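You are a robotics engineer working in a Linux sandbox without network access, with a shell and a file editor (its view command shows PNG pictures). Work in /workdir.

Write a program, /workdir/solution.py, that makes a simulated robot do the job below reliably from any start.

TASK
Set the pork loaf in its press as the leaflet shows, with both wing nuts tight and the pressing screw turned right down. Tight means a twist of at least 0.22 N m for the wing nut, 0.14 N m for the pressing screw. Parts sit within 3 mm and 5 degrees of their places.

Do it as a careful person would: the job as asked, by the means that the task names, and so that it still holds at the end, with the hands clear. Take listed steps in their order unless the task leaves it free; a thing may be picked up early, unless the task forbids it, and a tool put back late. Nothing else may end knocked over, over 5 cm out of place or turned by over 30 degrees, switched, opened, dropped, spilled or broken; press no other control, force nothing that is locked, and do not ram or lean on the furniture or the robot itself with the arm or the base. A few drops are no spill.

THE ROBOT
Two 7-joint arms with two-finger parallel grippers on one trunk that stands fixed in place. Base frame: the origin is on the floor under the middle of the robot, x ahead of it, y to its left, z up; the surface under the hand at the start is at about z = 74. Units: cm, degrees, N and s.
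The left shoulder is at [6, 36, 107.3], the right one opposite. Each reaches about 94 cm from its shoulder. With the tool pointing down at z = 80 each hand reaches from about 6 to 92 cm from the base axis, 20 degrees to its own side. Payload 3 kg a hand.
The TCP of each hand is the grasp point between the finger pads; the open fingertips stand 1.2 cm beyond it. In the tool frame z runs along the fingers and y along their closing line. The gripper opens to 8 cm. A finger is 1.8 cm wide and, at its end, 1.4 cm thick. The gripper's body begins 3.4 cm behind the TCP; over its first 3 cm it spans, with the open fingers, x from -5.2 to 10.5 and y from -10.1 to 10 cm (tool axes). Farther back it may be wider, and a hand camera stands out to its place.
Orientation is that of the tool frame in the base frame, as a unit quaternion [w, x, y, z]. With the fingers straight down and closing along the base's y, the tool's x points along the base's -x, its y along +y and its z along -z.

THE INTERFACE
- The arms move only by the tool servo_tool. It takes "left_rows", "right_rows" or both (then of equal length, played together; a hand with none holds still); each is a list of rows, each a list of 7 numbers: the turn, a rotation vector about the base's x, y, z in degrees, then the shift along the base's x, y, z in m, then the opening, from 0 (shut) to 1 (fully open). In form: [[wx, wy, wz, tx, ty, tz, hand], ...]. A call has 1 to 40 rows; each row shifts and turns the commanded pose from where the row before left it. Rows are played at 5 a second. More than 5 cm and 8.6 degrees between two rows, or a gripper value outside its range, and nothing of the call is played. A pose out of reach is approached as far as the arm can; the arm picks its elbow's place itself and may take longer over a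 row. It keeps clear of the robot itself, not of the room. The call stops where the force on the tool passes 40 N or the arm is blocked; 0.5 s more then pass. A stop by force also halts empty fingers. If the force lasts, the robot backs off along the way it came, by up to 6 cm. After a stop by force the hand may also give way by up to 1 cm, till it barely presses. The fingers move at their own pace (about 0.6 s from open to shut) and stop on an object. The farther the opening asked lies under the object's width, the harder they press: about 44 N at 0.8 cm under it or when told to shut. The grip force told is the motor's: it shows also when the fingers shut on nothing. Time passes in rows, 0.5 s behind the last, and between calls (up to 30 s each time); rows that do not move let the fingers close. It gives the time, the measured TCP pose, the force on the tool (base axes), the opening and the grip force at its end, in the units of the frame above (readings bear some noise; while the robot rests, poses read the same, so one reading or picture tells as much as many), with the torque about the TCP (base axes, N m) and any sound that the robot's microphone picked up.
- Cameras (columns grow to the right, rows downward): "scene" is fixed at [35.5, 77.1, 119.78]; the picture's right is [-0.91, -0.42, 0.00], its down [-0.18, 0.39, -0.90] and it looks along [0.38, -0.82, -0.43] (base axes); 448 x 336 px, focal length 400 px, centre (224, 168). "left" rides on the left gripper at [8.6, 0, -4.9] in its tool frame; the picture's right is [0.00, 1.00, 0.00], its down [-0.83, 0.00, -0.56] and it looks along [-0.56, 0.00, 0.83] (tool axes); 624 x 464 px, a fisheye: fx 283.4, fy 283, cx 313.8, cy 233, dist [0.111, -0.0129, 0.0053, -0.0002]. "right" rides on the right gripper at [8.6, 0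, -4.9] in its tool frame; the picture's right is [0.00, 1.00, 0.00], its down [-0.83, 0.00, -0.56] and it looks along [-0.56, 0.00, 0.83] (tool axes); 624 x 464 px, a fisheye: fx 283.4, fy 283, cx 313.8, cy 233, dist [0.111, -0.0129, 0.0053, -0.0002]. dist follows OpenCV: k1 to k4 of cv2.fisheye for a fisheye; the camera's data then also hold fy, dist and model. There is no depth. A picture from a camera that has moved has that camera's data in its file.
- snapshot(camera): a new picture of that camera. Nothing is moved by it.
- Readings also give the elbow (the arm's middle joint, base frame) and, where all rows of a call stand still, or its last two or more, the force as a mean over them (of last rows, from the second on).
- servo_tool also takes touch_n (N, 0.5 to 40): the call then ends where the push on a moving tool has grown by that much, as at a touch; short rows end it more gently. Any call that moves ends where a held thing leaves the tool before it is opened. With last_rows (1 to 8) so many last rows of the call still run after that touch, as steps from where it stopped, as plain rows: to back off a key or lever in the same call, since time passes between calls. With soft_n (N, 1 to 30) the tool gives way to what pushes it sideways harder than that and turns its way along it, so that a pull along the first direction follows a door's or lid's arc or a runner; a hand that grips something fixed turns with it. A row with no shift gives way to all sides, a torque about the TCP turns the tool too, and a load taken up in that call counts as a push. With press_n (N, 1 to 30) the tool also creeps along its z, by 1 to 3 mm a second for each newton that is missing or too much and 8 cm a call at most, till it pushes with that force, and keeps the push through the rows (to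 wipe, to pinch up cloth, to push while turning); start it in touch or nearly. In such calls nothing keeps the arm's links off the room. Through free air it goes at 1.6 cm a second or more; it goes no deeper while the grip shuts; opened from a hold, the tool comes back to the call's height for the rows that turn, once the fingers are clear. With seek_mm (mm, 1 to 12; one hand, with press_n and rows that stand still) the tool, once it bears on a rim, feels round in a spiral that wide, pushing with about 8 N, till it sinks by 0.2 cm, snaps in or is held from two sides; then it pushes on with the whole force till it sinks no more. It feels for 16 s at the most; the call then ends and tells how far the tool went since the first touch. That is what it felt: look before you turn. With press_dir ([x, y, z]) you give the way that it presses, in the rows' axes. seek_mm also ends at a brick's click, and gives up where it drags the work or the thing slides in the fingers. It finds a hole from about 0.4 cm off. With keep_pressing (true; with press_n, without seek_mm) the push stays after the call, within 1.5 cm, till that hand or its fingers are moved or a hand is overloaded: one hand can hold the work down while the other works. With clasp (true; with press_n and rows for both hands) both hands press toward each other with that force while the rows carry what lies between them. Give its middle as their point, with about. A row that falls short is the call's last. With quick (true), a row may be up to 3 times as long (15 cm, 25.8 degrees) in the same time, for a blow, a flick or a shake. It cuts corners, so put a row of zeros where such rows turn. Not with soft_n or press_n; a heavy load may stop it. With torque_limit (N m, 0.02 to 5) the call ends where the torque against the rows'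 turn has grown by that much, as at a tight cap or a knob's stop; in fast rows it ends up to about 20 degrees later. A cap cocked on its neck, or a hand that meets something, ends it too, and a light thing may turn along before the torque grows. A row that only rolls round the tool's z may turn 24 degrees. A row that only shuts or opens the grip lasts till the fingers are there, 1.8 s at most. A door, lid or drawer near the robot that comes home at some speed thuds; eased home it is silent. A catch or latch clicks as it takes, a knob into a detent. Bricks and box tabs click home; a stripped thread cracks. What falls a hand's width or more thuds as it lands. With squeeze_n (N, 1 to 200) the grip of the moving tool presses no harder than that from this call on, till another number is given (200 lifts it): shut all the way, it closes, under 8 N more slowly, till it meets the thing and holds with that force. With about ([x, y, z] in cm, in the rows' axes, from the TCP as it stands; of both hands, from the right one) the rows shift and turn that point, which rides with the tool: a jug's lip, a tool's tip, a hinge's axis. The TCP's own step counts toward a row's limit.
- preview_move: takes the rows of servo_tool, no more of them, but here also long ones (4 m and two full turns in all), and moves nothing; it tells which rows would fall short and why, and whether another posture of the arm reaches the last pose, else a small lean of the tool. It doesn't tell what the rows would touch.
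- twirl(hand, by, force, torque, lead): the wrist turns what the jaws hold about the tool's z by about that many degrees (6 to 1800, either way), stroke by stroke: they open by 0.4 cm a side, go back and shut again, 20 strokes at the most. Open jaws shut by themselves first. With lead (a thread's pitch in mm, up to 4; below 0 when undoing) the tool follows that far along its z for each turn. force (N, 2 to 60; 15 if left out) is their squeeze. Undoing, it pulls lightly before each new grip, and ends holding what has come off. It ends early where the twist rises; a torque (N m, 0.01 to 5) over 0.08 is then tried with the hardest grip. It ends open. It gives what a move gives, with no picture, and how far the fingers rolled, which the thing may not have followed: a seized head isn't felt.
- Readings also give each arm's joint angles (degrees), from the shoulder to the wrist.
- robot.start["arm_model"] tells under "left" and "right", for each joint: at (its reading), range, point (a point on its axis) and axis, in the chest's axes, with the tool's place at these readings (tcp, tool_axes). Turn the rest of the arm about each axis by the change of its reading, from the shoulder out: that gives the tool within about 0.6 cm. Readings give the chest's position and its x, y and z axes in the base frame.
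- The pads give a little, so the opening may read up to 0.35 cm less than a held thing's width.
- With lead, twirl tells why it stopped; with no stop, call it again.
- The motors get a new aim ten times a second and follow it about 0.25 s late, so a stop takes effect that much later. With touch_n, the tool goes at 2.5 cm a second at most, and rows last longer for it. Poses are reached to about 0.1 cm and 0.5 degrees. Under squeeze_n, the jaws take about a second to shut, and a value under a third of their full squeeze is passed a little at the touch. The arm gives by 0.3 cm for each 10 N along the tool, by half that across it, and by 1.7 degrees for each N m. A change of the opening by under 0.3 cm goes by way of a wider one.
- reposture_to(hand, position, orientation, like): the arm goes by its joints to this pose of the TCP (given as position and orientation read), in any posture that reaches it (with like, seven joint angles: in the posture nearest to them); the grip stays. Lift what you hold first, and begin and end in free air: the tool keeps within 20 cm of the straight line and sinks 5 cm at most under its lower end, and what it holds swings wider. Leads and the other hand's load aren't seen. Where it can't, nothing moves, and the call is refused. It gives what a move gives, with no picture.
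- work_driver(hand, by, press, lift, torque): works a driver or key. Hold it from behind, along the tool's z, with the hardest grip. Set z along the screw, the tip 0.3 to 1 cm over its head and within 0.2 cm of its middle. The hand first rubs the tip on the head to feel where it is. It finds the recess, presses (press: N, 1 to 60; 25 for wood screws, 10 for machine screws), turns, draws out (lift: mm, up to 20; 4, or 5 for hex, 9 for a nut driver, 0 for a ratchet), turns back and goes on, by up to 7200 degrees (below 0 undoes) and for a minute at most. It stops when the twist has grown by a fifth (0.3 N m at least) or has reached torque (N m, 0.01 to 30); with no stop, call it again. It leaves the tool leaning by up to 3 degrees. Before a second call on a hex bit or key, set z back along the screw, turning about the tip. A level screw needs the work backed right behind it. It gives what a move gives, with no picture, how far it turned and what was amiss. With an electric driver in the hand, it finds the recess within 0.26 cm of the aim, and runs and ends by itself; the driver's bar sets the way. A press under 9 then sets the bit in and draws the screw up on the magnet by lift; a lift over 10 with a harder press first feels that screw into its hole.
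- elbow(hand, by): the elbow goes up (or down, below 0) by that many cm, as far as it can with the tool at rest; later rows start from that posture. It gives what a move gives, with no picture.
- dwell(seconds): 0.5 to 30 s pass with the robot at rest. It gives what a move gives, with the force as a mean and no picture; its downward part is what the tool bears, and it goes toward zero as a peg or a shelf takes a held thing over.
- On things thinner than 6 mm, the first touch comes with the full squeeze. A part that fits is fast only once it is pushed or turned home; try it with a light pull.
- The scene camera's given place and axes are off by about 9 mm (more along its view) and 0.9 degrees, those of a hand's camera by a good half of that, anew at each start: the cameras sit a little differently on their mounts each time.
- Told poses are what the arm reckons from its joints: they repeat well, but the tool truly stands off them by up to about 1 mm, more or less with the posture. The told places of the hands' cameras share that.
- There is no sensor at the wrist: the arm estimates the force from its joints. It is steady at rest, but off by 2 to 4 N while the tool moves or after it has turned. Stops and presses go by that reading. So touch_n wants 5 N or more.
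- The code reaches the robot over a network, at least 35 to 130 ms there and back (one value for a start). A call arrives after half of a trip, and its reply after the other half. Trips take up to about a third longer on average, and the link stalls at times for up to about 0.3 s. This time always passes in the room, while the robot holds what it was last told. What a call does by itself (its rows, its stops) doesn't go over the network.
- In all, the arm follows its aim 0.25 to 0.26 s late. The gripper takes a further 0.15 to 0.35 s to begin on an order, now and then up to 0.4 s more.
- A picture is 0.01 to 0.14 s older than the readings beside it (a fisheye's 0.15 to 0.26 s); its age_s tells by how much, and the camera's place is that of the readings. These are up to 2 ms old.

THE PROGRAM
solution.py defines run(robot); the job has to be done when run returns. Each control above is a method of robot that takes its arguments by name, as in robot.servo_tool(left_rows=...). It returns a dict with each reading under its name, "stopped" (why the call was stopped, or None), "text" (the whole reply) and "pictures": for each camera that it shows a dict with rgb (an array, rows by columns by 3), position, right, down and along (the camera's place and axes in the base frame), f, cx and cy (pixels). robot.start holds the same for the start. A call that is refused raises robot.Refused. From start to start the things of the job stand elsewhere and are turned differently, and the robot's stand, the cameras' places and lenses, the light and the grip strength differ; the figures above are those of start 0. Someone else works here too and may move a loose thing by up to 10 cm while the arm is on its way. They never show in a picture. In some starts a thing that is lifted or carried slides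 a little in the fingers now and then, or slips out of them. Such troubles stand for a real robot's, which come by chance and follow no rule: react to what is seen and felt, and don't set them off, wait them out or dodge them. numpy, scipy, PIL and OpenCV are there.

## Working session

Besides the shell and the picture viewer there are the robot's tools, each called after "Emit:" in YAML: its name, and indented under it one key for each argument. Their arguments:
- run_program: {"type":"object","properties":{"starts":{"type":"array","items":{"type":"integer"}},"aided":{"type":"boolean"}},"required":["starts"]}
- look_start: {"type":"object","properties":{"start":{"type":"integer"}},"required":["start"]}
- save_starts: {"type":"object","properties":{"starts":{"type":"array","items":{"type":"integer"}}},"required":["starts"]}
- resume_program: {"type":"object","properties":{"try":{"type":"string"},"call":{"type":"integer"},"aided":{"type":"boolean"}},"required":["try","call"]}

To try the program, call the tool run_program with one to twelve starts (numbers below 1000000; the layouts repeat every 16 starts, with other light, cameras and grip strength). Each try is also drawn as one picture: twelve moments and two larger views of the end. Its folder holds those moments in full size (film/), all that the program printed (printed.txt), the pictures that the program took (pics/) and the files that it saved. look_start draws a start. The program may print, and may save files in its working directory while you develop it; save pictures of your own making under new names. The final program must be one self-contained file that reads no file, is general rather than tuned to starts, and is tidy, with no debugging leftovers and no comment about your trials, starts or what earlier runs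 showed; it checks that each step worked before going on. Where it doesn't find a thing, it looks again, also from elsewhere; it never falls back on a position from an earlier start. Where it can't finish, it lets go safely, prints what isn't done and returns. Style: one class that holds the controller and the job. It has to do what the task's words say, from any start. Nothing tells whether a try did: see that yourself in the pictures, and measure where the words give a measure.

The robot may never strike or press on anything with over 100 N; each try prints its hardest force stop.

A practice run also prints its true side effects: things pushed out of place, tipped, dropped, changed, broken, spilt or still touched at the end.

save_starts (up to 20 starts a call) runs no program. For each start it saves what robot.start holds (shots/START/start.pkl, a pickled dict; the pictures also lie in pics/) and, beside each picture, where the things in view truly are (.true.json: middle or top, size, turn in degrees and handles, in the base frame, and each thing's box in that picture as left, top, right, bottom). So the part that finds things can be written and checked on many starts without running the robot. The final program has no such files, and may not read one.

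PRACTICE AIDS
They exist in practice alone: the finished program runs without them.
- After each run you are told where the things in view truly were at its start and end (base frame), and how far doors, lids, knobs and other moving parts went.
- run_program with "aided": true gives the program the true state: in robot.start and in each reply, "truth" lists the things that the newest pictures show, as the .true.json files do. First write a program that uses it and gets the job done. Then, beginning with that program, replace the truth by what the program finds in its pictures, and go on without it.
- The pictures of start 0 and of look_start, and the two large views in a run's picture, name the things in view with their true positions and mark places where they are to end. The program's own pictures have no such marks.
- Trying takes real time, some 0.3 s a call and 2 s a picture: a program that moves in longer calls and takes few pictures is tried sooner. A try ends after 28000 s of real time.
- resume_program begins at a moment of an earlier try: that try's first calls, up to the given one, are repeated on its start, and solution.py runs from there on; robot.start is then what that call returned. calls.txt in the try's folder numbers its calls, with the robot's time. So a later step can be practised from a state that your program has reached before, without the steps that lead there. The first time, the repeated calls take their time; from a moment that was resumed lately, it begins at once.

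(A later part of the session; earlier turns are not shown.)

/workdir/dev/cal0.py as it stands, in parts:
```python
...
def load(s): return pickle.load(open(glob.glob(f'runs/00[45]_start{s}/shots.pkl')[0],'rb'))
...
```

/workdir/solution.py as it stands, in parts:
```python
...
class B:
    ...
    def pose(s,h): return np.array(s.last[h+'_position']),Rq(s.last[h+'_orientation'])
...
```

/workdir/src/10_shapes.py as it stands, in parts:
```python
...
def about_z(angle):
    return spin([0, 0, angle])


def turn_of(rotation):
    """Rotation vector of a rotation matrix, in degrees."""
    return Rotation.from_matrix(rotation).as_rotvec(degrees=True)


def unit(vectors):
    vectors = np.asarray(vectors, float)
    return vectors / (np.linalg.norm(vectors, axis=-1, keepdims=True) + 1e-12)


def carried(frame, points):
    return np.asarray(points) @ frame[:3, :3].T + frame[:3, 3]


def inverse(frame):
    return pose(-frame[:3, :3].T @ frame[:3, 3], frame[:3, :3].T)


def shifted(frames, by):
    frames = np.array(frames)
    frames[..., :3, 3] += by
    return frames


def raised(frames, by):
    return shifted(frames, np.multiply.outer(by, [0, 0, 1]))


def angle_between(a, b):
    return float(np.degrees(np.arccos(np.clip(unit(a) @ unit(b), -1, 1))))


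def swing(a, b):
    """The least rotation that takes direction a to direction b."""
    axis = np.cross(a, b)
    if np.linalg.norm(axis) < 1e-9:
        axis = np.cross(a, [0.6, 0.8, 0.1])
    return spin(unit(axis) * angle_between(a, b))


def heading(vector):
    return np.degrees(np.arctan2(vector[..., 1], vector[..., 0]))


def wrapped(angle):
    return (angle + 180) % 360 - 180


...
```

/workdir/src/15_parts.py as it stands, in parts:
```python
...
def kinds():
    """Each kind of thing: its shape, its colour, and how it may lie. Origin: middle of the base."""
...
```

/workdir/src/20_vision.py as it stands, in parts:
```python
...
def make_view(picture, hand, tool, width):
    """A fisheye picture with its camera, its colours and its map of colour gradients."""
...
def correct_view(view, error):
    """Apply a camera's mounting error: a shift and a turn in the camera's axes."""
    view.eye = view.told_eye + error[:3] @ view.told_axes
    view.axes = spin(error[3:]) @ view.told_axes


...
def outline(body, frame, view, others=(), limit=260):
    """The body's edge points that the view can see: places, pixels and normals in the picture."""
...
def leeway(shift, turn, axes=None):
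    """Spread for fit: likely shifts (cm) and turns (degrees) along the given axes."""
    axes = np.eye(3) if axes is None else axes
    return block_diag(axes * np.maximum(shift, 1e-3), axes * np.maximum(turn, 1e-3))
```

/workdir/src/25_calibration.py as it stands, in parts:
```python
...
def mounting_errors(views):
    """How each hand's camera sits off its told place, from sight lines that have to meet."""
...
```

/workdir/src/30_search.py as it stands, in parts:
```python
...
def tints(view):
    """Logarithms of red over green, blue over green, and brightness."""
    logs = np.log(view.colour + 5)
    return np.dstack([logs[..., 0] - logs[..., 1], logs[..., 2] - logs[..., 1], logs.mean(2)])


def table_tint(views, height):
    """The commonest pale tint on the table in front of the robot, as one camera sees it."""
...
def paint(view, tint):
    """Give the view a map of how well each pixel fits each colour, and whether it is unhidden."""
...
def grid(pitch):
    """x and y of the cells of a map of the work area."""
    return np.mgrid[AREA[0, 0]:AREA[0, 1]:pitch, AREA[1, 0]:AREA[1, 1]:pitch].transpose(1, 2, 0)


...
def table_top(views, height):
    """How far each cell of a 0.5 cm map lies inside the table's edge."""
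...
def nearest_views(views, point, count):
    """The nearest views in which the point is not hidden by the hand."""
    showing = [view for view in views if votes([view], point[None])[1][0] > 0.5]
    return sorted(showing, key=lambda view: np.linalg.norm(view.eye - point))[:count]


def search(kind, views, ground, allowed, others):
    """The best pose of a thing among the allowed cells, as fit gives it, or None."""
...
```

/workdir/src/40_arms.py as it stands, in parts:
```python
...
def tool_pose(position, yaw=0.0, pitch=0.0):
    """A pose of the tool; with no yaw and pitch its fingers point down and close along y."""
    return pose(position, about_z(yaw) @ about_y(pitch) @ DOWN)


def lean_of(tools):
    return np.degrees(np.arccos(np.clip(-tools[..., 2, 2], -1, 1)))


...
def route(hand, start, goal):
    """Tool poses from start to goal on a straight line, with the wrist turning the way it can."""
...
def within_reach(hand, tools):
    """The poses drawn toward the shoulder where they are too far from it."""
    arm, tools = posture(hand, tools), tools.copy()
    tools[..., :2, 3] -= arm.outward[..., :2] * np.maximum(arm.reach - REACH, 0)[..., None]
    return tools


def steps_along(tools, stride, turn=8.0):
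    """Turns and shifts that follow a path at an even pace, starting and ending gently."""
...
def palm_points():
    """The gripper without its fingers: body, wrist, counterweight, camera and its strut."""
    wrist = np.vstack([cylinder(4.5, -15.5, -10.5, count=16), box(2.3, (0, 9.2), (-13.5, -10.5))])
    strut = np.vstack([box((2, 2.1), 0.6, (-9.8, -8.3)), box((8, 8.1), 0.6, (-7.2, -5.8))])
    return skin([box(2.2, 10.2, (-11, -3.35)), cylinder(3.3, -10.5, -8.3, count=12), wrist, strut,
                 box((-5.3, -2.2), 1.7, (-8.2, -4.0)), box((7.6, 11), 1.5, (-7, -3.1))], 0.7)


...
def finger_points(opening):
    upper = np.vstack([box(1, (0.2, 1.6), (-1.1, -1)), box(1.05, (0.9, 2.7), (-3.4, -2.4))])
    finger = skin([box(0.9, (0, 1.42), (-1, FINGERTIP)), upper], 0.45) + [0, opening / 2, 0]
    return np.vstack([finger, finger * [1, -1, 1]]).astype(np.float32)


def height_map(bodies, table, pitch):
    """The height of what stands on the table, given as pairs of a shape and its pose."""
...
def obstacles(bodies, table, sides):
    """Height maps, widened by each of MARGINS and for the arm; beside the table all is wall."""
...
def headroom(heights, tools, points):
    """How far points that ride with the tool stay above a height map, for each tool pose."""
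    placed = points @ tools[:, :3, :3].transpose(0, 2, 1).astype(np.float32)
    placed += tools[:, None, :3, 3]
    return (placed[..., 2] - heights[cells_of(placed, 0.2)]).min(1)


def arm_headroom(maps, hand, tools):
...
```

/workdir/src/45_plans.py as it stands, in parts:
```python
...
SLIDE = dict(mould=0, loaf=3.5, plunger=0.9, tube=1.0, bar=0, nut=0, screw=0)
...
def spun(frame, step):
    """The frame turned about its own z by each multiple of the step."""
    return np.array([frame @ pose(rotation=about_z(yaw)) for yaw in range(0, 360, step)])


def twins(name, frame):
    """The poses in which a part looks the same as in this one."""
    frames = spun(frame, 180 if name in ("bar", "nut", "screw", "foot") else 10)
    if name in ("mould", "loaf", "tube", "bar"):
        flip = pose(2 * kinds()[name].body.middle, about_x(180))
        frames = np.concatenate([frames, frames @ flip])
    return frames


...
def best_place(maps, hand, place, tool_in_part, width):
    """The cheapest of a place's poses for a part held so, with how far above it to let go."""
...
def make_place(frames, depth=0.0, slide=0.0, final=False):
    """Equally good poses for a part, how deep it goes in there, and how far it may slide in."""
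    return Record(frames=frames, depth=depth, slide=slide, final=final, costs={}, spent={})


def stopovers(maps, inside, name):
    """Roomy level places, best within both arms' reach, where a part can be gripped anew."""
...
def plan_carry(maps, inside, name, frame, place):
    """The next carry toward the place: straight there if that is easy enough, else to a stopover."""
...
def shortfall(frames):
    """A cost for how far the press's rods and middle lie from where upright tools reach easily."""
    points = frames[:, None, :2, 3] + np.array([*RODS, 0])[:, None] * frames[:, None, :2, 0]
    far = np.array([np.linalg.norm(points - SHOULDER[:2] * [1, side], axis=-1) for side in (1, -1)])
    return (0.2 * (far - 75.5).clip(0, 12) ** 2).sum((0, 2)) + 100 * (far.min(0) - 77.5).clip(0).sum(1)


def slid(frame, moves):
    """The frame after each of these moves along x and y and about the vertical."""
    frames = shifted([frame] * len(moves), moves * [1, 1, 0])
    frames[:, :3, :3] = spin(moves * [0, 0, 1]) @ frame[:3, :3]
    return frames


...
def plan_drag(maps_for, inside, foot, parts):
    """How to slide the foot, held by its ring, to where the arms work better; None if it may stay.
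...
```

```bash
cd /workdir
cat > src/50_job.py <<'E'


# ---------------------------------------------------------------- the job

# The leaflet's steps: the part, what it goes on, its seat there (x, z), and how deep it goes in.
STEPS = [("mould", "foot", 0, PLATE, RING_TOP - PLATE),
         ("loaf", "mould", 0, 0, 9.0),
         ("plunger", "mould", 0, 7.8, 1.2),
         ("tube", "foot", RODS[0], PLATE, ROD_TOP - PLATE),
         ("tube", "foot", RODS[1], PLATE, ROD_TOP - PLATE),
         ("bar", "foot", 0, 13.0, ROD_TOP - 13.0),
         ("nut", "foot", RODS[0], ROD_TOP - 0.7, 0.7),
         ("nut", "foot", RODS[1], ROD_TOP - 0.7, 0.7),
         ("screw", "bar", 0, 0.6, 0.6)]
# Threaded parts: the thread's pitch, the height of their seat above the table, the twist to give.
THREADS = dict(nut=Record(pitch=0.125, seat=14.2, twist=0.4),
               screw=Record(pitch=0.15, seat=14.2 - SHANK, twist=0.3))
# Tool poses of the survey, for the right hand and mirrored for the left: x, |y|, z, yaw, pitch.
SURVEY = [(56, 40, 104, 0, 10), (72, 44, 102, 0, 15), (72, 36, 103, 90, -10),
          (68, 26, 104, 140, 10), (68, 24, 104, 45, 20), (70, 24, 104, -75, 0)]
SURE = 0.42                     # share of a thing's edges that has to be seen


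class Trouble(Exception):
    """A step did not work out."""


class PressSetter:
    """Finds the parts and puts the press together, step by step."""

    def __init__(self, robot):
        self.robot = robot
        self.state = dict(robot.start)
        self.opening = dict.fromkeys(HANDS, 8.0)
        self.mounts, self.tints = {}, {}
        self.table, self.inside = 74.0, None
        names = ["board", "board", "leaflet", "foot", "bar", "loaf", "tube", "tube", "nut", "nut",
                 "screw", "plunger", "mould"]
        self.things = [Record(name=name, frame=None, score=0.0, placed=False) for name in names]
        self.foot = self.named("foot")[0]
        self.fixtures = []
        self.hand = None            # the hand that is at work
        self.held = None            # the part in it, with its pose in the tool frame
        self.surveys = 0
        self.doubts = 0             # looks that found fault since anything last went well

    # ------------------------------------------------------------ moving

    def tool(self, hand=None):
        hand = hand or self.hand
        w, x, y, z = self.state[hand + "_orientation"]
        return pose(self.state[hand + "_position"], Rotation.from_quat([x, y, z, w]).as_matrix())

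    def reading(self, name):
        return self.state[f"{self.hand}_{name}"]

    def play(self, steps, rest=0, **options):
        """Play each hand's turns and shifts; gives why the robot stopped short, or None."""
        count = max(len(own) for own in steps.values()) + rest
        rows = {hand + "_rows": [[*map(float, step), self.opening[hand] / 8]
                                 for step in [*own, *np.zeros((count - len(own), 6))]]
                for hand, own in steps.items()}
        for first in range(0, count, 40):
            self.state = self.robot.servo_tool(
                **{name: own[first:first + 40] for name, own in rows.items()}, **options)
            if self.state["stopped"]:
                return self.state["stopped"]
        return None

    def follow(self, paths, stride, rest=2):
        """Take the hands along paths of tool poses through free air."""
        stopped = self.play({hand: steps_along(path, stride) for hand, path in paths.items()}, rest)
        if stopped:
            raise Trouble(f"the arm was stopped: {stopped}")
        for hand, path in paths.items():
            error = inverse(path[-1]) @ self.tool(hand)
            if np.linalg.norm(error[:3, 3]) > 1 or np.linalg.norm(turn_of(error[:3, :3])) > 4:
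                raise Trouble(f"the {hand} arm did not get where it was sent")

    def move(self, goal, stride=1.5, rest=2):
        self.follow({self.hand: np.array([self.tool(), goal])}, stride, rest)

    def feel(self, goal, force=7.0, stride=0.4):
        """Go straight toward the goal until something is touched; gives the distance left."""
        steps = steps_along(np.array([self.tool(), goal]), stride, 3.0)
        stopped = self.play({self.hand: steps}, touch_n=force)
        if self.held and not self.gripping(self.held.width):
            raise Trouble(f"the {self.held.thing.name} has left the fingers: {stopped}")
        return np.linalg.norm(self.tool()[:3, 3] - goal[:3, 3])

    def open_to(self, width, **options):
        self.opening[self.hand] = min(8.0, width)
        self.play({self.hand: np.zeros((1, 6))}, **options)
        return self.reading("gripper_width")

    def gripping(self, width):
        return abs(self.reading("gripper_width") - width) < 0.5

    def travel(self, goal):
        """Up, over everything on the way, and down to the goal."""
        start, maps = self.tool(), self.maps(self.held and self.held.thing)
        path = route(self.hand, start, goal)
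        points = [palm_points(), finger_points(8.0), finger_points(round(self.opening[self.hand], 1))]
        if self.held:
            points.append(carried(self.held.pose, kinds()[self.held.thing.name].body.points))
        points = np.vstack(points).astype(np.float32)
        heights = maps.widened[-1]
        if np.linalg.norm((goal - start)[:2, 3]) > 10:
            heights = np.maximum(heights, self.table + BOARD + 9)
        lack = np.maximum(2 - headroom(heights, path, points), 1 - arm_headroom(maps, self.hand, path))
        path[:, 2, 3] = (path[:, 2, 3] + lack.clip(0)).max()
        shares = np.linspace(0, 1, 8)[1:]
        up = raised([start] * 7, shares * (path[0, 2, 3] - start[2, 3]))
        down = raised([goal] * 7, shares[::-1] * (path[0, 2, 3] - goal[2, 3]))
        path = within_reach(self.hand, np.concatenate([up, path, down]))
        self.follow({self.hand: np.array([start, *path, goal])}, 3.0 if self.held else 4.0)

    def park(self):
        if self.hand:
            self.travel(tool_pose((45, 41 * SIDE[self.hand], 104)))
        self.hand = None

    def use(self, hand):
        if self.hand != hand:
            self.park()
        self.hand = hand

    def withdraw(self, tool, by):
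        """The pose this far back from a grip: as nearly upward as the flats of the fingers allow."""
        return shifted(tool, by * unit([0, 0, 1] - tool[:3, 1] * tool[2, 1]))

    # ------------------------------------------------------------ looking

    def named(self, name):
        return [thing for thing in self.things if thing.name == name]

    def bodies(self, *without):
        """Shapes and poses of the things whose place is known."""
        return [(kinds()[thing.name].bulk, thing.frame) for thing in self.things + self.fixtures
                if thing.frame is not None and not any(thing is other for other in without)]

    def hiders(self, *without):
        """What may hide a thing from the cameras."""
        return self.bodies(*without, *self.named("board"))

    def maps(self, without=None, foot_frame=None):
        bodies = self.bodies(without, self.foot)
        if without is not self.foot:
            bodies.append((kinds()["foot"].bulk, self.foot.frame if foot_frame is None else foot_frame))
        across = grid(0.5)[self.inside > 0][:, 1]
        return obstacles(bodies, self.table, (across.min() - 1, across.max() + 1))

    def look(self, hand=None):
        hand = hand or self.hand
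        picture = self.robot.snapshot(camera=hand)["pictures"][hand]
        view = make_view(picture, hand, self.tool(hand), self.state[hand + "_gripper_width"])
        if self.mounts:
            correct_view(view, self.mounts[hand])
            paint(view, self.tints[hand])
        return view

    def sweep(self):
        """Pictures of the table from all round, each time from somewhat different places."""
        back, turn = [(0, 0), (4, -22), (2, 18)][self.surveys % 3]
        self.surveys += 1
        self.park()

        def go(**stations):
            goals = {hand: tool_pose((x - back, y * SIDE[hand], z), -SIDE[hand] * yaw, pitch)
                     for hand, (x, y, z, yaw, pitch) in stations.items()}
            self.follow({hand: route(hand, self.tool(hand), goal) for hand, goal in goals.items()}, 4.5)

        views, middle, aside = [], (66, 5, 105, turn, 10), (45 + back, 41, 104, 0, 0)
        self.opening = dict.fromkeys(HANDS, 8.0)
        for x, y, z, yaw, pitch in SURVEY:
            go(**dict.fromkeys(HANDS, (x, y, z, yaw + turn, pitch)))
            views += [self.look(hand) for hand in HANDS]
        for hand, other in (HANDS, HANDS[::-1]):
            go(**{hand: middle, other: aside})
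            views.append(self.look(hand))
            self.hand = hand
        return views

    def calibrate(self, views):
        self.mounts = mounting_errors(views)
        for view in views:
            correct_view(view, self.mounts[view.hand])
        for hand in HANDS:
            self.tints[hand] = table_tint([view for view in views if view.hand == hand], self.table)
        for view in views:
            paint(view, self.tints[view.hand])
        self.inside = table_top(views, self.table)

    def settled(self, name, frame):
        """A fitted pose, made exactly upright and put on its support where it nearly is."""
        frame = max(twins(name, frame), key=lambda twin: (round(twin[2, 2], 2), twin[:3, 0] @ frame[:3, 0]))
        lean = angle_between(frame[:3, 2], [0, 0, 1])
        if lean > (1.5 if name == "bar" else 6):
            return frame
        middle = kinds()[name].body.middle
        rotation = swing(frame[:3, 2], [0, 0, 1]) @ frame[:3, :3]
        frame = pose(carried(frame, middle) - rotation @ middle, rotation)
        for level in (self.table, self.table + BOARD):
            if abs(frame[2, 3] - level) < 0.25:
                frame[2, 3] = level
        return frame

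    def update(self, thing, frame):
        """Note a thing's new pose; what is on the press goes with its foot."""
        frame = self.settled(thing.name, frame)
        if thing is self.foot:
            frame[2, 3] = self.table
            for part in self.things:
                if part.placed:
                    part.frame = frame @ inverse(thing.frame) @ part.frame
        thing.frame = frame

    def find(self, thing, views, widely):
        """Search the views for a thing, clear of the other things or else also on the foot."""
        boards = [board for board in self.named("board") if board.frame is not None]
        others = self.hiders(thing, widely and self.foot)
        ground = height_map([(kinds()["board"].bulk, board.frame) for board in boards], self.table, 0.5)
        taken = height_map(others, self.table, 0.5) > self.table
        if thing.name == "board":
            taken = ndimage.binary_dilation(ground > self.table, iterations=15)
        allowed = (self.inside > 0) & ~ndimage.binary_dilation(taken, iterations=1)
        found = search(kinds()[thing.name], views, np.minimum(ground, self.table + BOARD), allowed, others)
        if found and found.score > (0.36 if widely else SURE):
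            thing.score = found.score
            return found.frame
        return None

    def mount_rack(self, views):
        """Find which board carries the rack, and which way round."""
        frames = [twin for board in self.named("board") if board.frame is not None
                  for twin in twins("board", board.frame)]
        scores = [fit(kinds()["rack"].body, frame, views, leeway([0.1] * 3, [0.1] * 3)).score
                  for frame in frames]
        self.fixtures = [thing for thing in self.fixtures if thing.name != "rack"]
        if frames:
            self.fixtures.append(Record(name="rack", frame=frames[np.argmax(scores)]))

    def survey(self):
        """Look the whole table over, again from elsewhere while something is missing."""
        for attempt in range(3):
            views, first = self.sweep(), not self.mounts
            if first:
                self.calibrate(views)
            lost = []
            for thing in self.things:
                if thing.frame is None:
                    lost.append(thing)
                elif not thing.placed:
                    body = kinds()[thing.name].body
                    near = nearest_views(views, carried(thing.frame, body.middle * [1, 1, 0.3]), 7)
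                    found = fit(body, thing.frame, near, leeway([0.2] * 3, [2] * 3), self.hiders(thing))
                    if found.score > max(SURE, 0.8 * thing.score):
                        self.update(thing, found.frame)
                    else:
                        lost.append(thing)
            for thing in lost:
                if thing is not self.foot:
                    thing.frame = None
            for thing in lost:
                frame = self.find(thing, views, attempt > 0)
                if frame is not None:
                    if first and thing is self.foot:
                        self.level_table(frame)
                    self.update(thing, frame)
            self.mount_rack(views)
            missing = [thing.name for thing in self.things if thing.frame is None]
            if not missing:
                return
            print("not found yet:", ", ".join(missing))
        if self.foot.frame is None:
            raise Trouble("the press foot is nowhere to be seen")

    def level_table(self, foot_frame):
        """Take the table's height from the large things that lie flat on it."""
        flat = [thing for thing in self.things if thing.frame is not None]
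        boards = [thing.frame[2, 3] for thing in flat if thing.name == "board"]
        self.table = float(np.mean([foot_frame[2, 3]] * 2 + boards))
        for thing in flat:
            thing.frame[2, 3] = self.table

    def fit_in(self, view, thing, spread, pivot=None):
        """Fit a thing to one close view, with the held part and the other things in the way."""
        others = self.hiders(thing, self.held and self.held.thing)
        if self.held:
            others.append((kinds()[self.held.thing.name].bulk, view.tool @ self.held.pose))
        return fit(kinds()[thing.name].body, thing.frame, [view], spread, others, pivot)

    def confirm(self, thing):
        """Check from close by that a thing and its neighbours are as known; gives its fine pose."""
        view, enough = self.look(), max(0.12, SURE - 0.04 - 0.15 * self.doubts)
        found = self.fit_in(view, thing, leeway([0.3, 0.3, 0.07], [1.5, 1.5, 3]))
        moved = found.score < enough or np.linalg.norm((found.frame - thing.frame)[:3, 3]) > 0.9
        for other in self.things:
            if (other.name in SLIDE and other is not thing and not other.placed and not self.doubts
                    and other.frame is not None
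                    and np.linalg.norm((other.frame - thing.frame)[:2, 3]) < 16
                    and len(outline(kinds()[other.name].body, other.frame, view, self.hiders(other))[0]) > 60):
                moved |= self.fit_in(view, other, leeway([0.25] * 3, [2] * 3)).score < 0.25
        if moved:
            self.doubts += 1
            raise Trouble(f"things near the {thing.name} are not where they were")
        return found.frame

    def measure_hold(self, view):
        """Find how the held part sits in the fingers."""
        held = self.held
        body, frame = kinds()[held.thing.name].body, view.tool @ held.pose
        fits = [fit(body, frame, [view], leeway([slip, 0.05, slip], [skew, 12 * slip, 1], view.tool[:3, :3]),
                    pivot=view.tool[:3, 3])
                for slip, skew in ((0.12, 0.6), (0.5, 12 if held.skew else 1))]
        found = fits[int(fits[1].score > fits[0].score + 0.04)]
        if found.score < 0.3:
            raise Trouble(f"the {held.thing.name} is not seen well in the fingers")
        held.pose = inverse(view.tool) @ found.frame

    # ------------------------------------------------------------ handling parts

    def pick(self, thing, carry):
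        """Look at a part from close by, grip it and lift it off its support."""
        grip, body = carry.grip, kinds()[thing.name].body
        self.use(carry.hand)
        self.opening[self.hand] = min(8.0, grip.opening)
        height = max(3.5, carried(thing.frame, body.corners)[:, 2].max() + 3.5 - carry.tool[2, 3])
        self.travel(self.withdraw(carry.tool, height))
        before = thing.frame
        thing.frame = self.refined(thing, self.confirm(thing))
        tool = thing.frame @ inverse(before) @ carry.tool
        self.move(self.withdraw(tool, height - 1.5), rest=0)
        left = self.feel(tool)
        if left > 0.3:
            raise Trouble(f"the hand met something on its way down to the {thing.name}")
        hold = inverse(self.tool()) @ thing.frame
        width = self.open_to(0)
        if not -0.5 < width - grip.width < (0.6 if grip.skew else 0.3):
            raise Trouble(f"the fingers did not get hold of the {thing.name}")
        hold[1, 3] -= carried(hold, grip.tool[:3, 3])[1]
        self.held = Record(thing=thing, pose=hold, width=width, skew=grip.skew)
        if thing.name == "tube" and thing.frame[2, 2] > 0.9:
            self.fixtures.append(Record(name="peg", frame=thing.frame))
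        self.move(raised(self.tool(), 4), 0.8, rest=0)

    def refined(self, thing, frame):
        """The fitted pose, kept upright if the thing was taken to stand upright."""
        return self.settled(thing.name, frame) if thing.frame[2, 2] > 0.9999 else frame

    def let_go(self, opening, frame):
        """Open the fingers on a part that is to stay in this pose, and draw the hand clear of it."""
        thing, self.held = self.held.thing, None
        thing.frame = frame
        self.open_to(opening)
        top = carried(frame, kinds()[thing.name].body.corners)[:, 2].max()
        self.move(self.withdraw(self.tool(), max(4, top + 3.5 - self.tool()[2, 3])), 1.0)

    def choose_spot(self, places):
        """The best pose for the held part among these places."""
        maps = self.maps(self.held.thing)
        spots = [best_place(maps, self.hand, place, inverse(self.held.pose), self.held.width)
                 for place in places]
        spot = min(spots, key=lambda spot: spot.cost, default=Record(cost=np.inf))
        if spot.cost == np.inf:
            raise Trouble(f"the {self.held.thing.name} cannot be put there as it is held")
        return spot

    def put_down(self, places):
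        """Put the held part down on the table."""
        spot = self.choose_spot(places)
        self.travel(raised(spot.frame @ inverse(self.held.pose), 3))
        self.measure_hold(self.look())
        tool = raised(spot.frame @ inverse(self.held.pose), spot.rise - 0.2)
        self.move(raised(tool, 1.5), rest=0)
        if self.feel(tool) > 0.8:
            raise Trouble(f"something is in the way of the {self.held.thing.name}")
        self.let_go(spot.opening, spot.frame)

    def aim(self, host, seat, depth):
        """Look at the held part and its host; gives where the part's seat is seen to be."""
        view = self.look()
        self.measure_hold(view)
        mouth = carried(host.frame, seat + [0, 0, depth])
        found = self.fit_in(view, host, leeway([0.2, 0.2, 0.06], [0.3, 0.3, 0.6]), mouth)
        if found.score < 0.3:
            raise Trouble(f"the {host.name} is not seen where it was")
        turn = wrapped(heading(found.frame[:3, 0]) - heading(host.frame[:3, 0]))
        return carried(found.frame, seat + [0, 0, depth]) - [0, 0, depth], about_z(turn)

    def insert(self, host, seat, place):
        """Line the held part up over its seat and lower it in, feeling round if it catches."""
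        name, depth = self.held.thing.name, place.depth
        spot = self.choose_spot([place])
        self.travel(raised(spot.frame @ inverse(self.held.pose), depth + 3))
        point, turn = self.aim(host, seat, depth)

        def tool_at(height, offset=(0, 0)):
            return pose(point + [*offset, height], turn @ spot.frame[:3, :3]) @ inverse(self.held.pose)

        for number in range(9):
            offset = (about_z(137.5 * number) @ [0.07 * np.sqrt(max(0, number - 1)), 0, 0])[:2]
            self.move(tool_at(depth + 0.9, offset), 1.0)
            point, turn = self.aim(host, seat, depth)
            self.move(tool_at(depth + 0.35, offset), 0.3, rest=0)
            rise = best_place(self.maps(self.held.thing), self.hand,
                              make_place(pose(point, turn @ spot.frame[:3, :3])[None], 0, place.slide),
                              inverse(self.held.pose), self.held.width)
            rise = rise.rise if rise.cost < np.inf else spot.rise
            self.feel(tool_at(max(depth - 0.8, -0.3), offset), stride=0.15)
            height = (self.tool() @ self.held.pose)[2, 3] - point[2]
            if height < depth - min(0.45, depth / 2):
                if depth > 1:
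                    self.feel(raised(self.tool(), (rise or -0.25) - height), 10.0, 0.5)
                    height = (self.tool() @ self.held.pose)[2, 3] - point[2]
                if height < rise + (0.3 if name in THREADS or not place.slide else 1.5):
                    return Record(frame=pose(point, turn @ spot.frame[:3, :3]), opening=spot.opening)
            self.move(raised(self.tool(), depth + 0.9 - height), 0.6, rest=0)
        raise Trouble(f"the {name} does not go in")

    def check_seated(self, thing, host, seat):
        """Look whether a part that was let go sits on its seat."""
        view = self.look()
        found = self.fit_in(view, thing, leeway([0.15, 0.15, 0.15], [1.5, 1.5, 2]))
        under = self.fit_in(view, host, leeway([0.15, 0.15, 0.06], [0.3, 0.3, 0.6]))
        error = found.frame[:3, 3] - carried(under.frame, seat)
        lean = angle_between(found.frame[:3, 2], [0, 0, 1])
        if found.score < 0.25 or np.linalg.norm(error[:2]) > 0.4 or abs(error[2]) > 0.45 or lean > 5:
            raise Trouble(f"the {thing.name} does not sit where it should")

    def install(self, name, host, x, z, depth):
        """Bring a part to its seat, by way of stopovers where one grip cannot do it."""
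        host, seat = self.named(host)[0], np.array([x, 0, z])
        for _ in range(4):
            loose = [thing for thing in self.named(name) if not thing.placed and thing.frame is not None]
            goal = host.frame @ pose(seat)
            place = make_place(spun(goal, 180 if name == "bar" else 10), depth, SLIDE[name], True)
            plans = [(plan_carry(self.maps(thing), self.inside, name, thing.frame, place), thing)
                     for thing in loose]
            plans = [(carry, thing) for carry, thing in plans if carry]
            if not plans:
                raise Trouble(f"no {name} is seen that a hand can take")
            carry, thing = min(plans, key=lambda plan: (not plan[0].place.final, plan[0].cost))
            self.pick(thing, carry)
            if carry.grip.skew:
                self.measure_hold(self.look())
            if not carry.place.final:
                self.put_down([carry.place])
                continue
            spot = self.insert(host, seat, place)
            if name in THREADS:
                spot.frame = self.start_thread()
            self.let_go(spot.opening, spot.frame)
            self.check_seated(thing, host, seat)
            thing.placed = True
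            return thing
        raise Trouble(f"the {name} could not be brought into a good grip")

    def slide_foot(self):
        """Slide the foot by its ring to where both arms can work on it, if that is worth while."""
        parts = [thing for thing in self.things if thing.name in SLIDE and thing.frame is not None]
        drag = plan_drag(self.maps, self.inside, self.foot, parts)
        if drag:
            self.use(drag.hand)
            self.opening[self.hand] = 8.0
            self.travel(raised(self.foot.frame @ drag.hold, ROD_TOP + 1))
            self.update(self.foot, self.confirm(self.foot))
            tool = self.foot.frame @ drag.hold
            self.move(raised(tool, ROD_TOP), rest=0)
            self.feel(raised(tool, 1.5), 10.0, 0.5)
            self.move(raised(tool, 1.2))
            if self.feel(raised(tool, -0.4), stride=0.15) > 0.75:
                raise Trouble("the hand met something on its way down to the foot's ring")
            self.move(raised(self.tool(), 0.1), rest=0)
            if abs(self.open_to(0) - 6.7) > 0.35:
                raise Trouble("the fingers did not get hold of the foot's ring")
            hold = inverse(self.foot.frame) @ self.tool()
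            path = slid(self.foot.frame, np.outer(np.linspace(0, 1, 12), drag.move)) @ hold
            stopped = self.play({self.hand: steps_along(path, 0.6, 3.0)}, rest=2)
            self.update(self.foot, self.tool() @ inverse(hold))
            self.open_to(8.0)
            self.move(raised(self.tool(), ROD_TOP + 1), 2.0)
            if stopped:
                raise Trouble(f"the foot did not slide: {stopped}")
            self.update(self.foot, self.confirm(self.foot))
        if shortfall(self.foot.frame[None])[0] > 200:
            raise Trouble("the foot stands too far away to turn the nuts")

    # ------------------------------------------------------------ threads

    def start_thread(self):
        return self.tool() @ self.held.pose

    def turn_home(self, thing):
        raise NotImplementedError

    # ------------------------------------------------------------ the whole job

    def clear_hand(self):
        """Put down what the hand still holds, and get the hand clear."""
        if self.held and self.reading("gripper_width") > 0.6:
            self.move(raised(self.tool(), 1))
            self.measure_hold(self.look())
            self.put_down(stopovers(self.maps(self.held.thing), self.inside, self.held.thing.name))
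        elif self.hand:
            self.held = None
            self.open_to(max(self.opening[self.hand], self.reading("gripper_width") + 1.2))
            self.move(self.withdraw(self.tool(), 4), 1.0)

    def persist(self, action, *arguments):
        """Do a step; after trouble, clear the hand, look the table over and try again."""
        for attempt in range(5):
            try:
                if attempt:
                    self.clear_hand()
                    self.survey()
                result = action(*arguments)
                self.doubts = 0
                return result
            except (Trouble, self.robot.Refused) as trouble:
                print("trouble:", trouble)
        raise Trouble("it went wrong too often")

    def run(self):
        self.persist(self.survey)
        self.persist(self.slide_foot)
        for step in STEPS:
            thing = self.persist(self.install, *step)
            if thing.name in THREADS:
                self.persist(self.turn_home, thing)
        self.park()


def run(robot):
    PressSetter(robot).run()
E
cat > dev/debug_tail.py <<'E'


# ================================================================ development only
import pickle, time, traceback, base64, zlib
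np.set_printoptions(linewidth=200, suppress=True, precision=2)
LOG = dict(views=[], fits=[], states=[])
RESUME = None
STOP_AT = None
#@@OPTIONS@@
_fit = fit


def _name(body):
    return next((n for n, k in kinds().items() if k.body is body), '?')


def fit(body, frame, views, spread, others=(), pivot=None):
    r = _fit(body, frame, views, spread, others, pivot)
    if len(views) == 1 and hasattr(views[0], 'number') and not JOB.surveying:
        LOG['fits'].append(dict(name=_name(body), view=views[0].number, start=frame, frame=r.frame, score=r.score, spread=spread, pivot=pivot,
                                others=[(next(n for n, k in kinds().items() if k.bulk is b), f) for b, f in others]))
        print('      fit#%d v%d %s %.2f d%s r%s' % (len(LOG['fits']) - 1, views[0].number, _name(body), r.score, r.frame[:3, 3] - frame[:3, 3], turn_of(r.frame[:3, :3] @ frame[:3, :3].T).round(1)))
    return r


class Counting:
    def __init__(self, robot):
        self.robot, self.calls, self.start, self.Refused = robot, 0, robot.start, robot.Refused

    def __getattr__(self, name):
        def call(**k):
            self.calls += 1
            return getattr(self.robot, name)(**k)
        return call


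class Debug(PressSetter):
    surveying = False

    def say(self, *a):
        print('[%d t%.0f]' % (self.robot.calls, self.state['t']), *a, flush=True)

    def brief(self):
        h = self.hand
        return '%s p%s F%s Tz%.2f w%.2f' % (h[0], np.array(self.state[h + '_position']), np.array(self.state[h + '_wrist_force']).round(1), self.state[h + '_wrist_torque'][2], self.state[h + '_gripper_width']) if h else ''

    def play(self, steps, rest=0, **options):
        r = super().play(steps, rest, **options)
        sound = {k: v for k, v in self.state.items() if 'sound' in k or 'heard' in k or 'microphone' in k}
        if r or options or sound:
            self.say('   play', options, self.brief(), (r or '')[:110], sound or '')
        return r

    def look(self, hand=None):
        v = super().look(hand)
        v.number = len(LOG['views'])
        LOG['views'].append(dict(jpg=cv2.imencode('.png', v.rgb)[1], **{k: getattr(v, k) for k in ('hand', 'tool', 'width', 'told_eye', 'told_axes', 'focal', 'centre', 'bend')}))
        return v

    def survey(self):
        self.surveying, t = True, time.process_time()
        try:
            super().survey()
        finally:
            self.surveying = False
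        self.say('survey %.0fs table %.2f' % (time.process_time() - t, self.table), ' '.join('%s%s%s' % (x.name[:3], carried(x.frame, kinds()[x.name].body.middle).round(1), 'T%.0f' % angle_between(x.frame[:3, 2], [0, 0, 1]) if x.frame[2, 2] < .9999 else '') for x in self.things + self.fixtures if x.frame is not None and not getattr(x, 'placed', 0)))

    def pick(self, thing, carry):
        self.say(' pick', thing.name, carry.hand, 'cost %.1f lean %.0f' % (carry.cost, lean_of(carry.tool)), 'grip', carry.grip.tool[:3, 3], carry.grip.width, 'skew', carry.grip.skew, 'final', carry.place.final)
        super().pick(thing, carry)
        self.say(' picked', self.brief())

    def aim(self, host, seat, depth):
        r = super().aim(host, seat, depth)
        self.say('   aim', r[0], 'hold', self.held.pose[:3, 3], 'part', (self.tool() @ self.held.pose)[:3, 3] - r[0], 'lean %.1f' % angle_between((self.tool() @ self.held.pose)[:3, 2], [0, 0, 1]))
        return r

    def persist(self, action, *a):
        label = action.__name__ + (' %s' % (a[0] if isinstance(a[0], str) else a[0].name) if a else '')
        self.stage += 1
        if RESUME and self.stage < self.resumed:
            return self.results[self.stage]
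        if STOP_AT == self.stage:
            raise SystemExit
        keep = {k: v for k, v in vars(self).items() if k not in ('robot', 'state', 'resumed')}
        LOG['states'].append((self.stage, self.robot.calls, label, base64.b85encode(zlib.compress(pickle.dumps(keep))).decode()))
        self.say('== stage', self.stage, label)
        self.results[self.stage] = r = super().persist(action, *a)
        return r


def run(robot):
    global JOB
    JOB = job = Debug(Counting(robot))
    job.stage, job.results = 0, {}
    if RESUME:
        vars(job).update(pickle.loads(zlib.decompress(base64.b85decode(RESUME[1]))))
        job.resumed, job.stage, job.robot.calls = job.stage, 0, RESUME[0]
    t = time.process_time()
    try:
        (EXPERIMENT if 'EXPERIMENT' in globals() else Debug.run)(job)
    except BaseException:
        print(traceback.format_exc()[-1200:])
    job.say('end, cpu %.0f' % (time.process_time() - t))
    LOG.update(mounts=job.mounts, tints=job.tints, things=job.things, table=job.table)
    pickle.dump(LOG, open('log.pkl', 'wb'))
E
cat > build.sh <<'E'
#!/bin/bash
# ./build.sh            -> final solution.py
# ./build.sh debug [RUN STAGE] [experiment.py]  -> with logging; optionally resumed at a stage of a run
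cd /workdir; cat src/*.py > solution.py
[ "$1" = debug ] || exit 0
python3 - "$@" <<'P'
import sys,pickle,glob
a=sys.argv[2:]; opt=''; exp=''
if a and a[-1].endswith('.py'): exp=open(a.pop()).read()
if a and a[-1].startswith('stop'): opt+='STOP_AT = %d\n'%int(a.pop()[4:])
if a:
    st=[s for s in pickle.load(open(glob.glob('runs/%s*/log.pkl'%a[0])[0],'rb'))['states'] if s[0]==int(a[1])][0]
    opt+='RESUME = (%d, %r)\n'%(st[1],st[3]); print('resume at call',st[1],st[2])
open('solution.py','a').write(open('dev/debug_tail.py').read().replace('#@@OPTIONS@@',opt)+'\n'+exp)
P
E
chmod +x build.sh; sed -i 's/("bar", "nut", "screw", "foot") else 10)/("mould", "loaf", "plunger", "tube") else 180)/; s/spun(frame, 180 if name in/spun(frame, 10 if name in/' src/45_plans.py; grep -n "def twins" -A7 src/45_plans.py; ./build.sh debug stop10; python3 -c "import solution"
```

```text
30:def twins(name, frame):
31-    """The poses in which a part looks the same as in this one."""
32-    frames = spun(frame, 10 if name in ("mould", "loaf", "plunger", "tube") else 180)
33-    if name in ("mould", "loaf", "tube", "bar"):
34-        flip = pose(2 * kinds()[name].body.middle, about_x(180))
35-        frames = np.concatenate([frames, frames @ flip])
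36-    return frames
37-
```

```bash
cd /workdir && wc -l src/*.py solution.py && tail -5 solution.py && grep -n "STOP_AT" solution.py | head -3
```

```text
    33 src/00_head.py
   167 src/10_shapes.py
    89 src/15_parts.py
   178 src/20_vision.py
    59 src/25_calibration.py
   183 src/30_search.py
   173 src/40_arms.py
   202 src/45_plans.py
   535 src/50_job.py
  1727 solution.py
  3346 total
        print(traceback.format_exc()[-1200:])
    job.say('end, cpu %.0f' % (time.process_time() - t))
    LOG.update(mounts=job.mounts, tints=job.tints, things=job.things, table=job.table)
    pickle.dump(LOG, open('log.pkl', 'wb'))

1627:STOP_AT = None
1628:STOP_AT = 10
1703:        if STOP_AT == self.stage:
```

Emit:
run_program:
  starts: [9]

```text
start 9: the program ran to its end; ended at 656 s after 404 calls; force stops 0; side effects: none; picture: runs/007_start9/film.png
truly, at the start (base frame, cm): press foot middle [74.5, -3.0, 82.0], turned -94.0 degrees; steel mould middle [61.5, -4.0, 78.5], turned 106.0 degrees; wrapped pork loaf middle [72.0, 36.1, 78.7], turned 41.0 degrees; press plunger middle [56.8, 17.4, 75.5], turned 160.0 degrees; cross bar middle [70.7, -47.0, 76.0], turned -99.0 degrees; spacer tube middle [66.4, 15.5, 80.8], turned -88.0 degrees; spacer tube middle [78.3, 15.9, 80.8], turned -88.0 degrees; wing nut middle [66.7, -27.3, 75.9], turned -55.0 degrees; wing nut middle [60.7, -43.6, 75.9], turned -168.0 degrees; pressing screw middle [57.3, -21.1, 77.8], turned 104.0 degrees; bamboo board middle [72.0, 26.2, 75.9], turned -88.0 degrees; bamboo board middle [69.4, -34.4, 75.7], turned -83.0 degrees
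truly, at the end (base frame, cm): press foot middle [70.8, -2.0, 82.0], turned -97.0 degrees; steel mould middle [71.2, -1.8, 80.3], turned -134.0 degrees; press plunger middle [71.1, -1.8, 84.5], turned 134.0 degrees; cross bar middle [70.7, -47.0, 76.0], turned -99.0 degrees; spacer tube middle [66.4, 15.5, 80.8], turned -88.0 degrees; spacer tube middle [78.3, 15.9, 80.8], turned -88.0 degrees; wing nut middle [66.7, -27.3, 75.9], turned -55.0 degrees; wing nut middle [60.7, -43.6, 75.9], turned -168.0 degrees; pressing screw middle [57.3, -21.1, 77.8], turned 104.0 degrees; bamboo board middle [72.0, 26.2, 75.9], turned -88.0 degrees; bamboo board middle [69.4, -34.4, 75.7], turned -83.0 degrees
9] Tz-0.05 w1.73  
[117 t218]    play {'touch_n': 10.0} l p[70.78 -2.   85.36] F[-0.4  0.7 -0.5] Tz-0.03 w1.73  
      fit#33 v43 plunger 0.18 d[-0.24  0.02 -0.09] r[-0.3  0.4  0.1]
      fit#34 v43 mould 0.30 d[-0.14  0.32 -0.  ] r[ 0.1 -0.2 -0. ]
trouble: the plunger does not sit where it should
not found yet: plunger
not found yet: plunger
not found yet: plunger
[191 t327] survey 22s table 74.08 boa[71.9 26.  74.7] boa[ 69.3 -34.4  74.7] lea[102.2  -3.4  87.3] foo[70.7 -2.1 82.1] bar[ 70.7 -47.   76. ]T2 tub[78.3 15.9 80.9] tub[66.3 15.4 80.9] nut[ 60.6 -43.6  76. ] nut[ 66.6 -27.3  76. ] scr[ 57.2 -21.1  77.9] rac[ 69.9 -33.6  76.2]
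trouble: no plunger is seen that a hand can take
not found yet: plunger
not found yet: plunger
not found yet: plunger
[262 t437] survey 21s table 74.08 boa[71.9 26.1 74.7] boa[ 69.3 -34.4  74.7] lea[102.2  -3.4  87.3] foo[70.7 -2.  82.1] bar[ 70.6 -47.   76. ]T2 tub[78.3 15.9 80.9] tub[66.3 15.5 80.9] nut[ 60.6 -43.6  76. ] nut[ 66.6 -27.3  76. ] scr[ 57.2 -21.1  77.9] rac[ 69.9 -33.6  76.2]
trouble: no plunger is seen that a hand can take
not found yet: plunger
not found yet: plunger
not found yet: plunger
[333 t546] survey 21s table 74.08 boa[71.9 26.  74.7] boa[ 69.3 -34.4  74.7] lea[102.2  -3.4  87.3] foo[70.7 -2.1 82.1] bar[ 70.6 -47.   76.1]T2 tub[78.3 15.9 80.9] tub[66.3 15.4 80.9] nut[ 60.6 -43.6  76. ] nut[ 66.6 -27.3  76. ] scr[ 57.2 -21.1  77.9] rac[ 69.9 -33.6  76.2]
trouble: no plunger is seen that a hand can take
not found yet: plunger
not found yet: plunger
not found yet: plunger
[404 t656] survey 21s table 74.08 boa[71.9 26.  74.7] boa[ 69.3 -34.4  74.7] lea[102.2  -3.4  87.3] foo[70.7 -2.1 82.1] bar[ 70.7 -47.   76. ]T3 tub[78.3 15.9 80.9] tub[66.3 15.4 80.9] nut[ 60.6 -43.6  76. ] nut[ 66.6 -27.3  76. ] scr[ 57.2 -21.1  77.9] rac[ 69.9 -33.7  76.2]
trouble: no plunger is seen that a hand can take
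Traceback (most recent call last):
  File "solution.py", line 1721, in run
    (EXPERIMENT if 'EXPERIMENT' in globals() else Debug.run)(job)
    ~~~~~~~~~~~~~~~~~~~~~~~~~~~~~~~~~~~~~~~~~~~~~~~~~~~~~~~~^^^^^
  File "solution.py", line 1612, in run
    thing = self.persist(self.install, *step)
  File "solution.py", line 1708, in persist
    self.results[self.stage] = r = super().persist(action, *a)
                                   ~~~~~~~~~~~~~~~^^^^^^^^^^^^
  File "solution.py", line 1606, in persist
    raise Trouble("it went wrong too often")
<run_path>.Trouble: it went wrong too often

[404 t656] end, cpu 128
```

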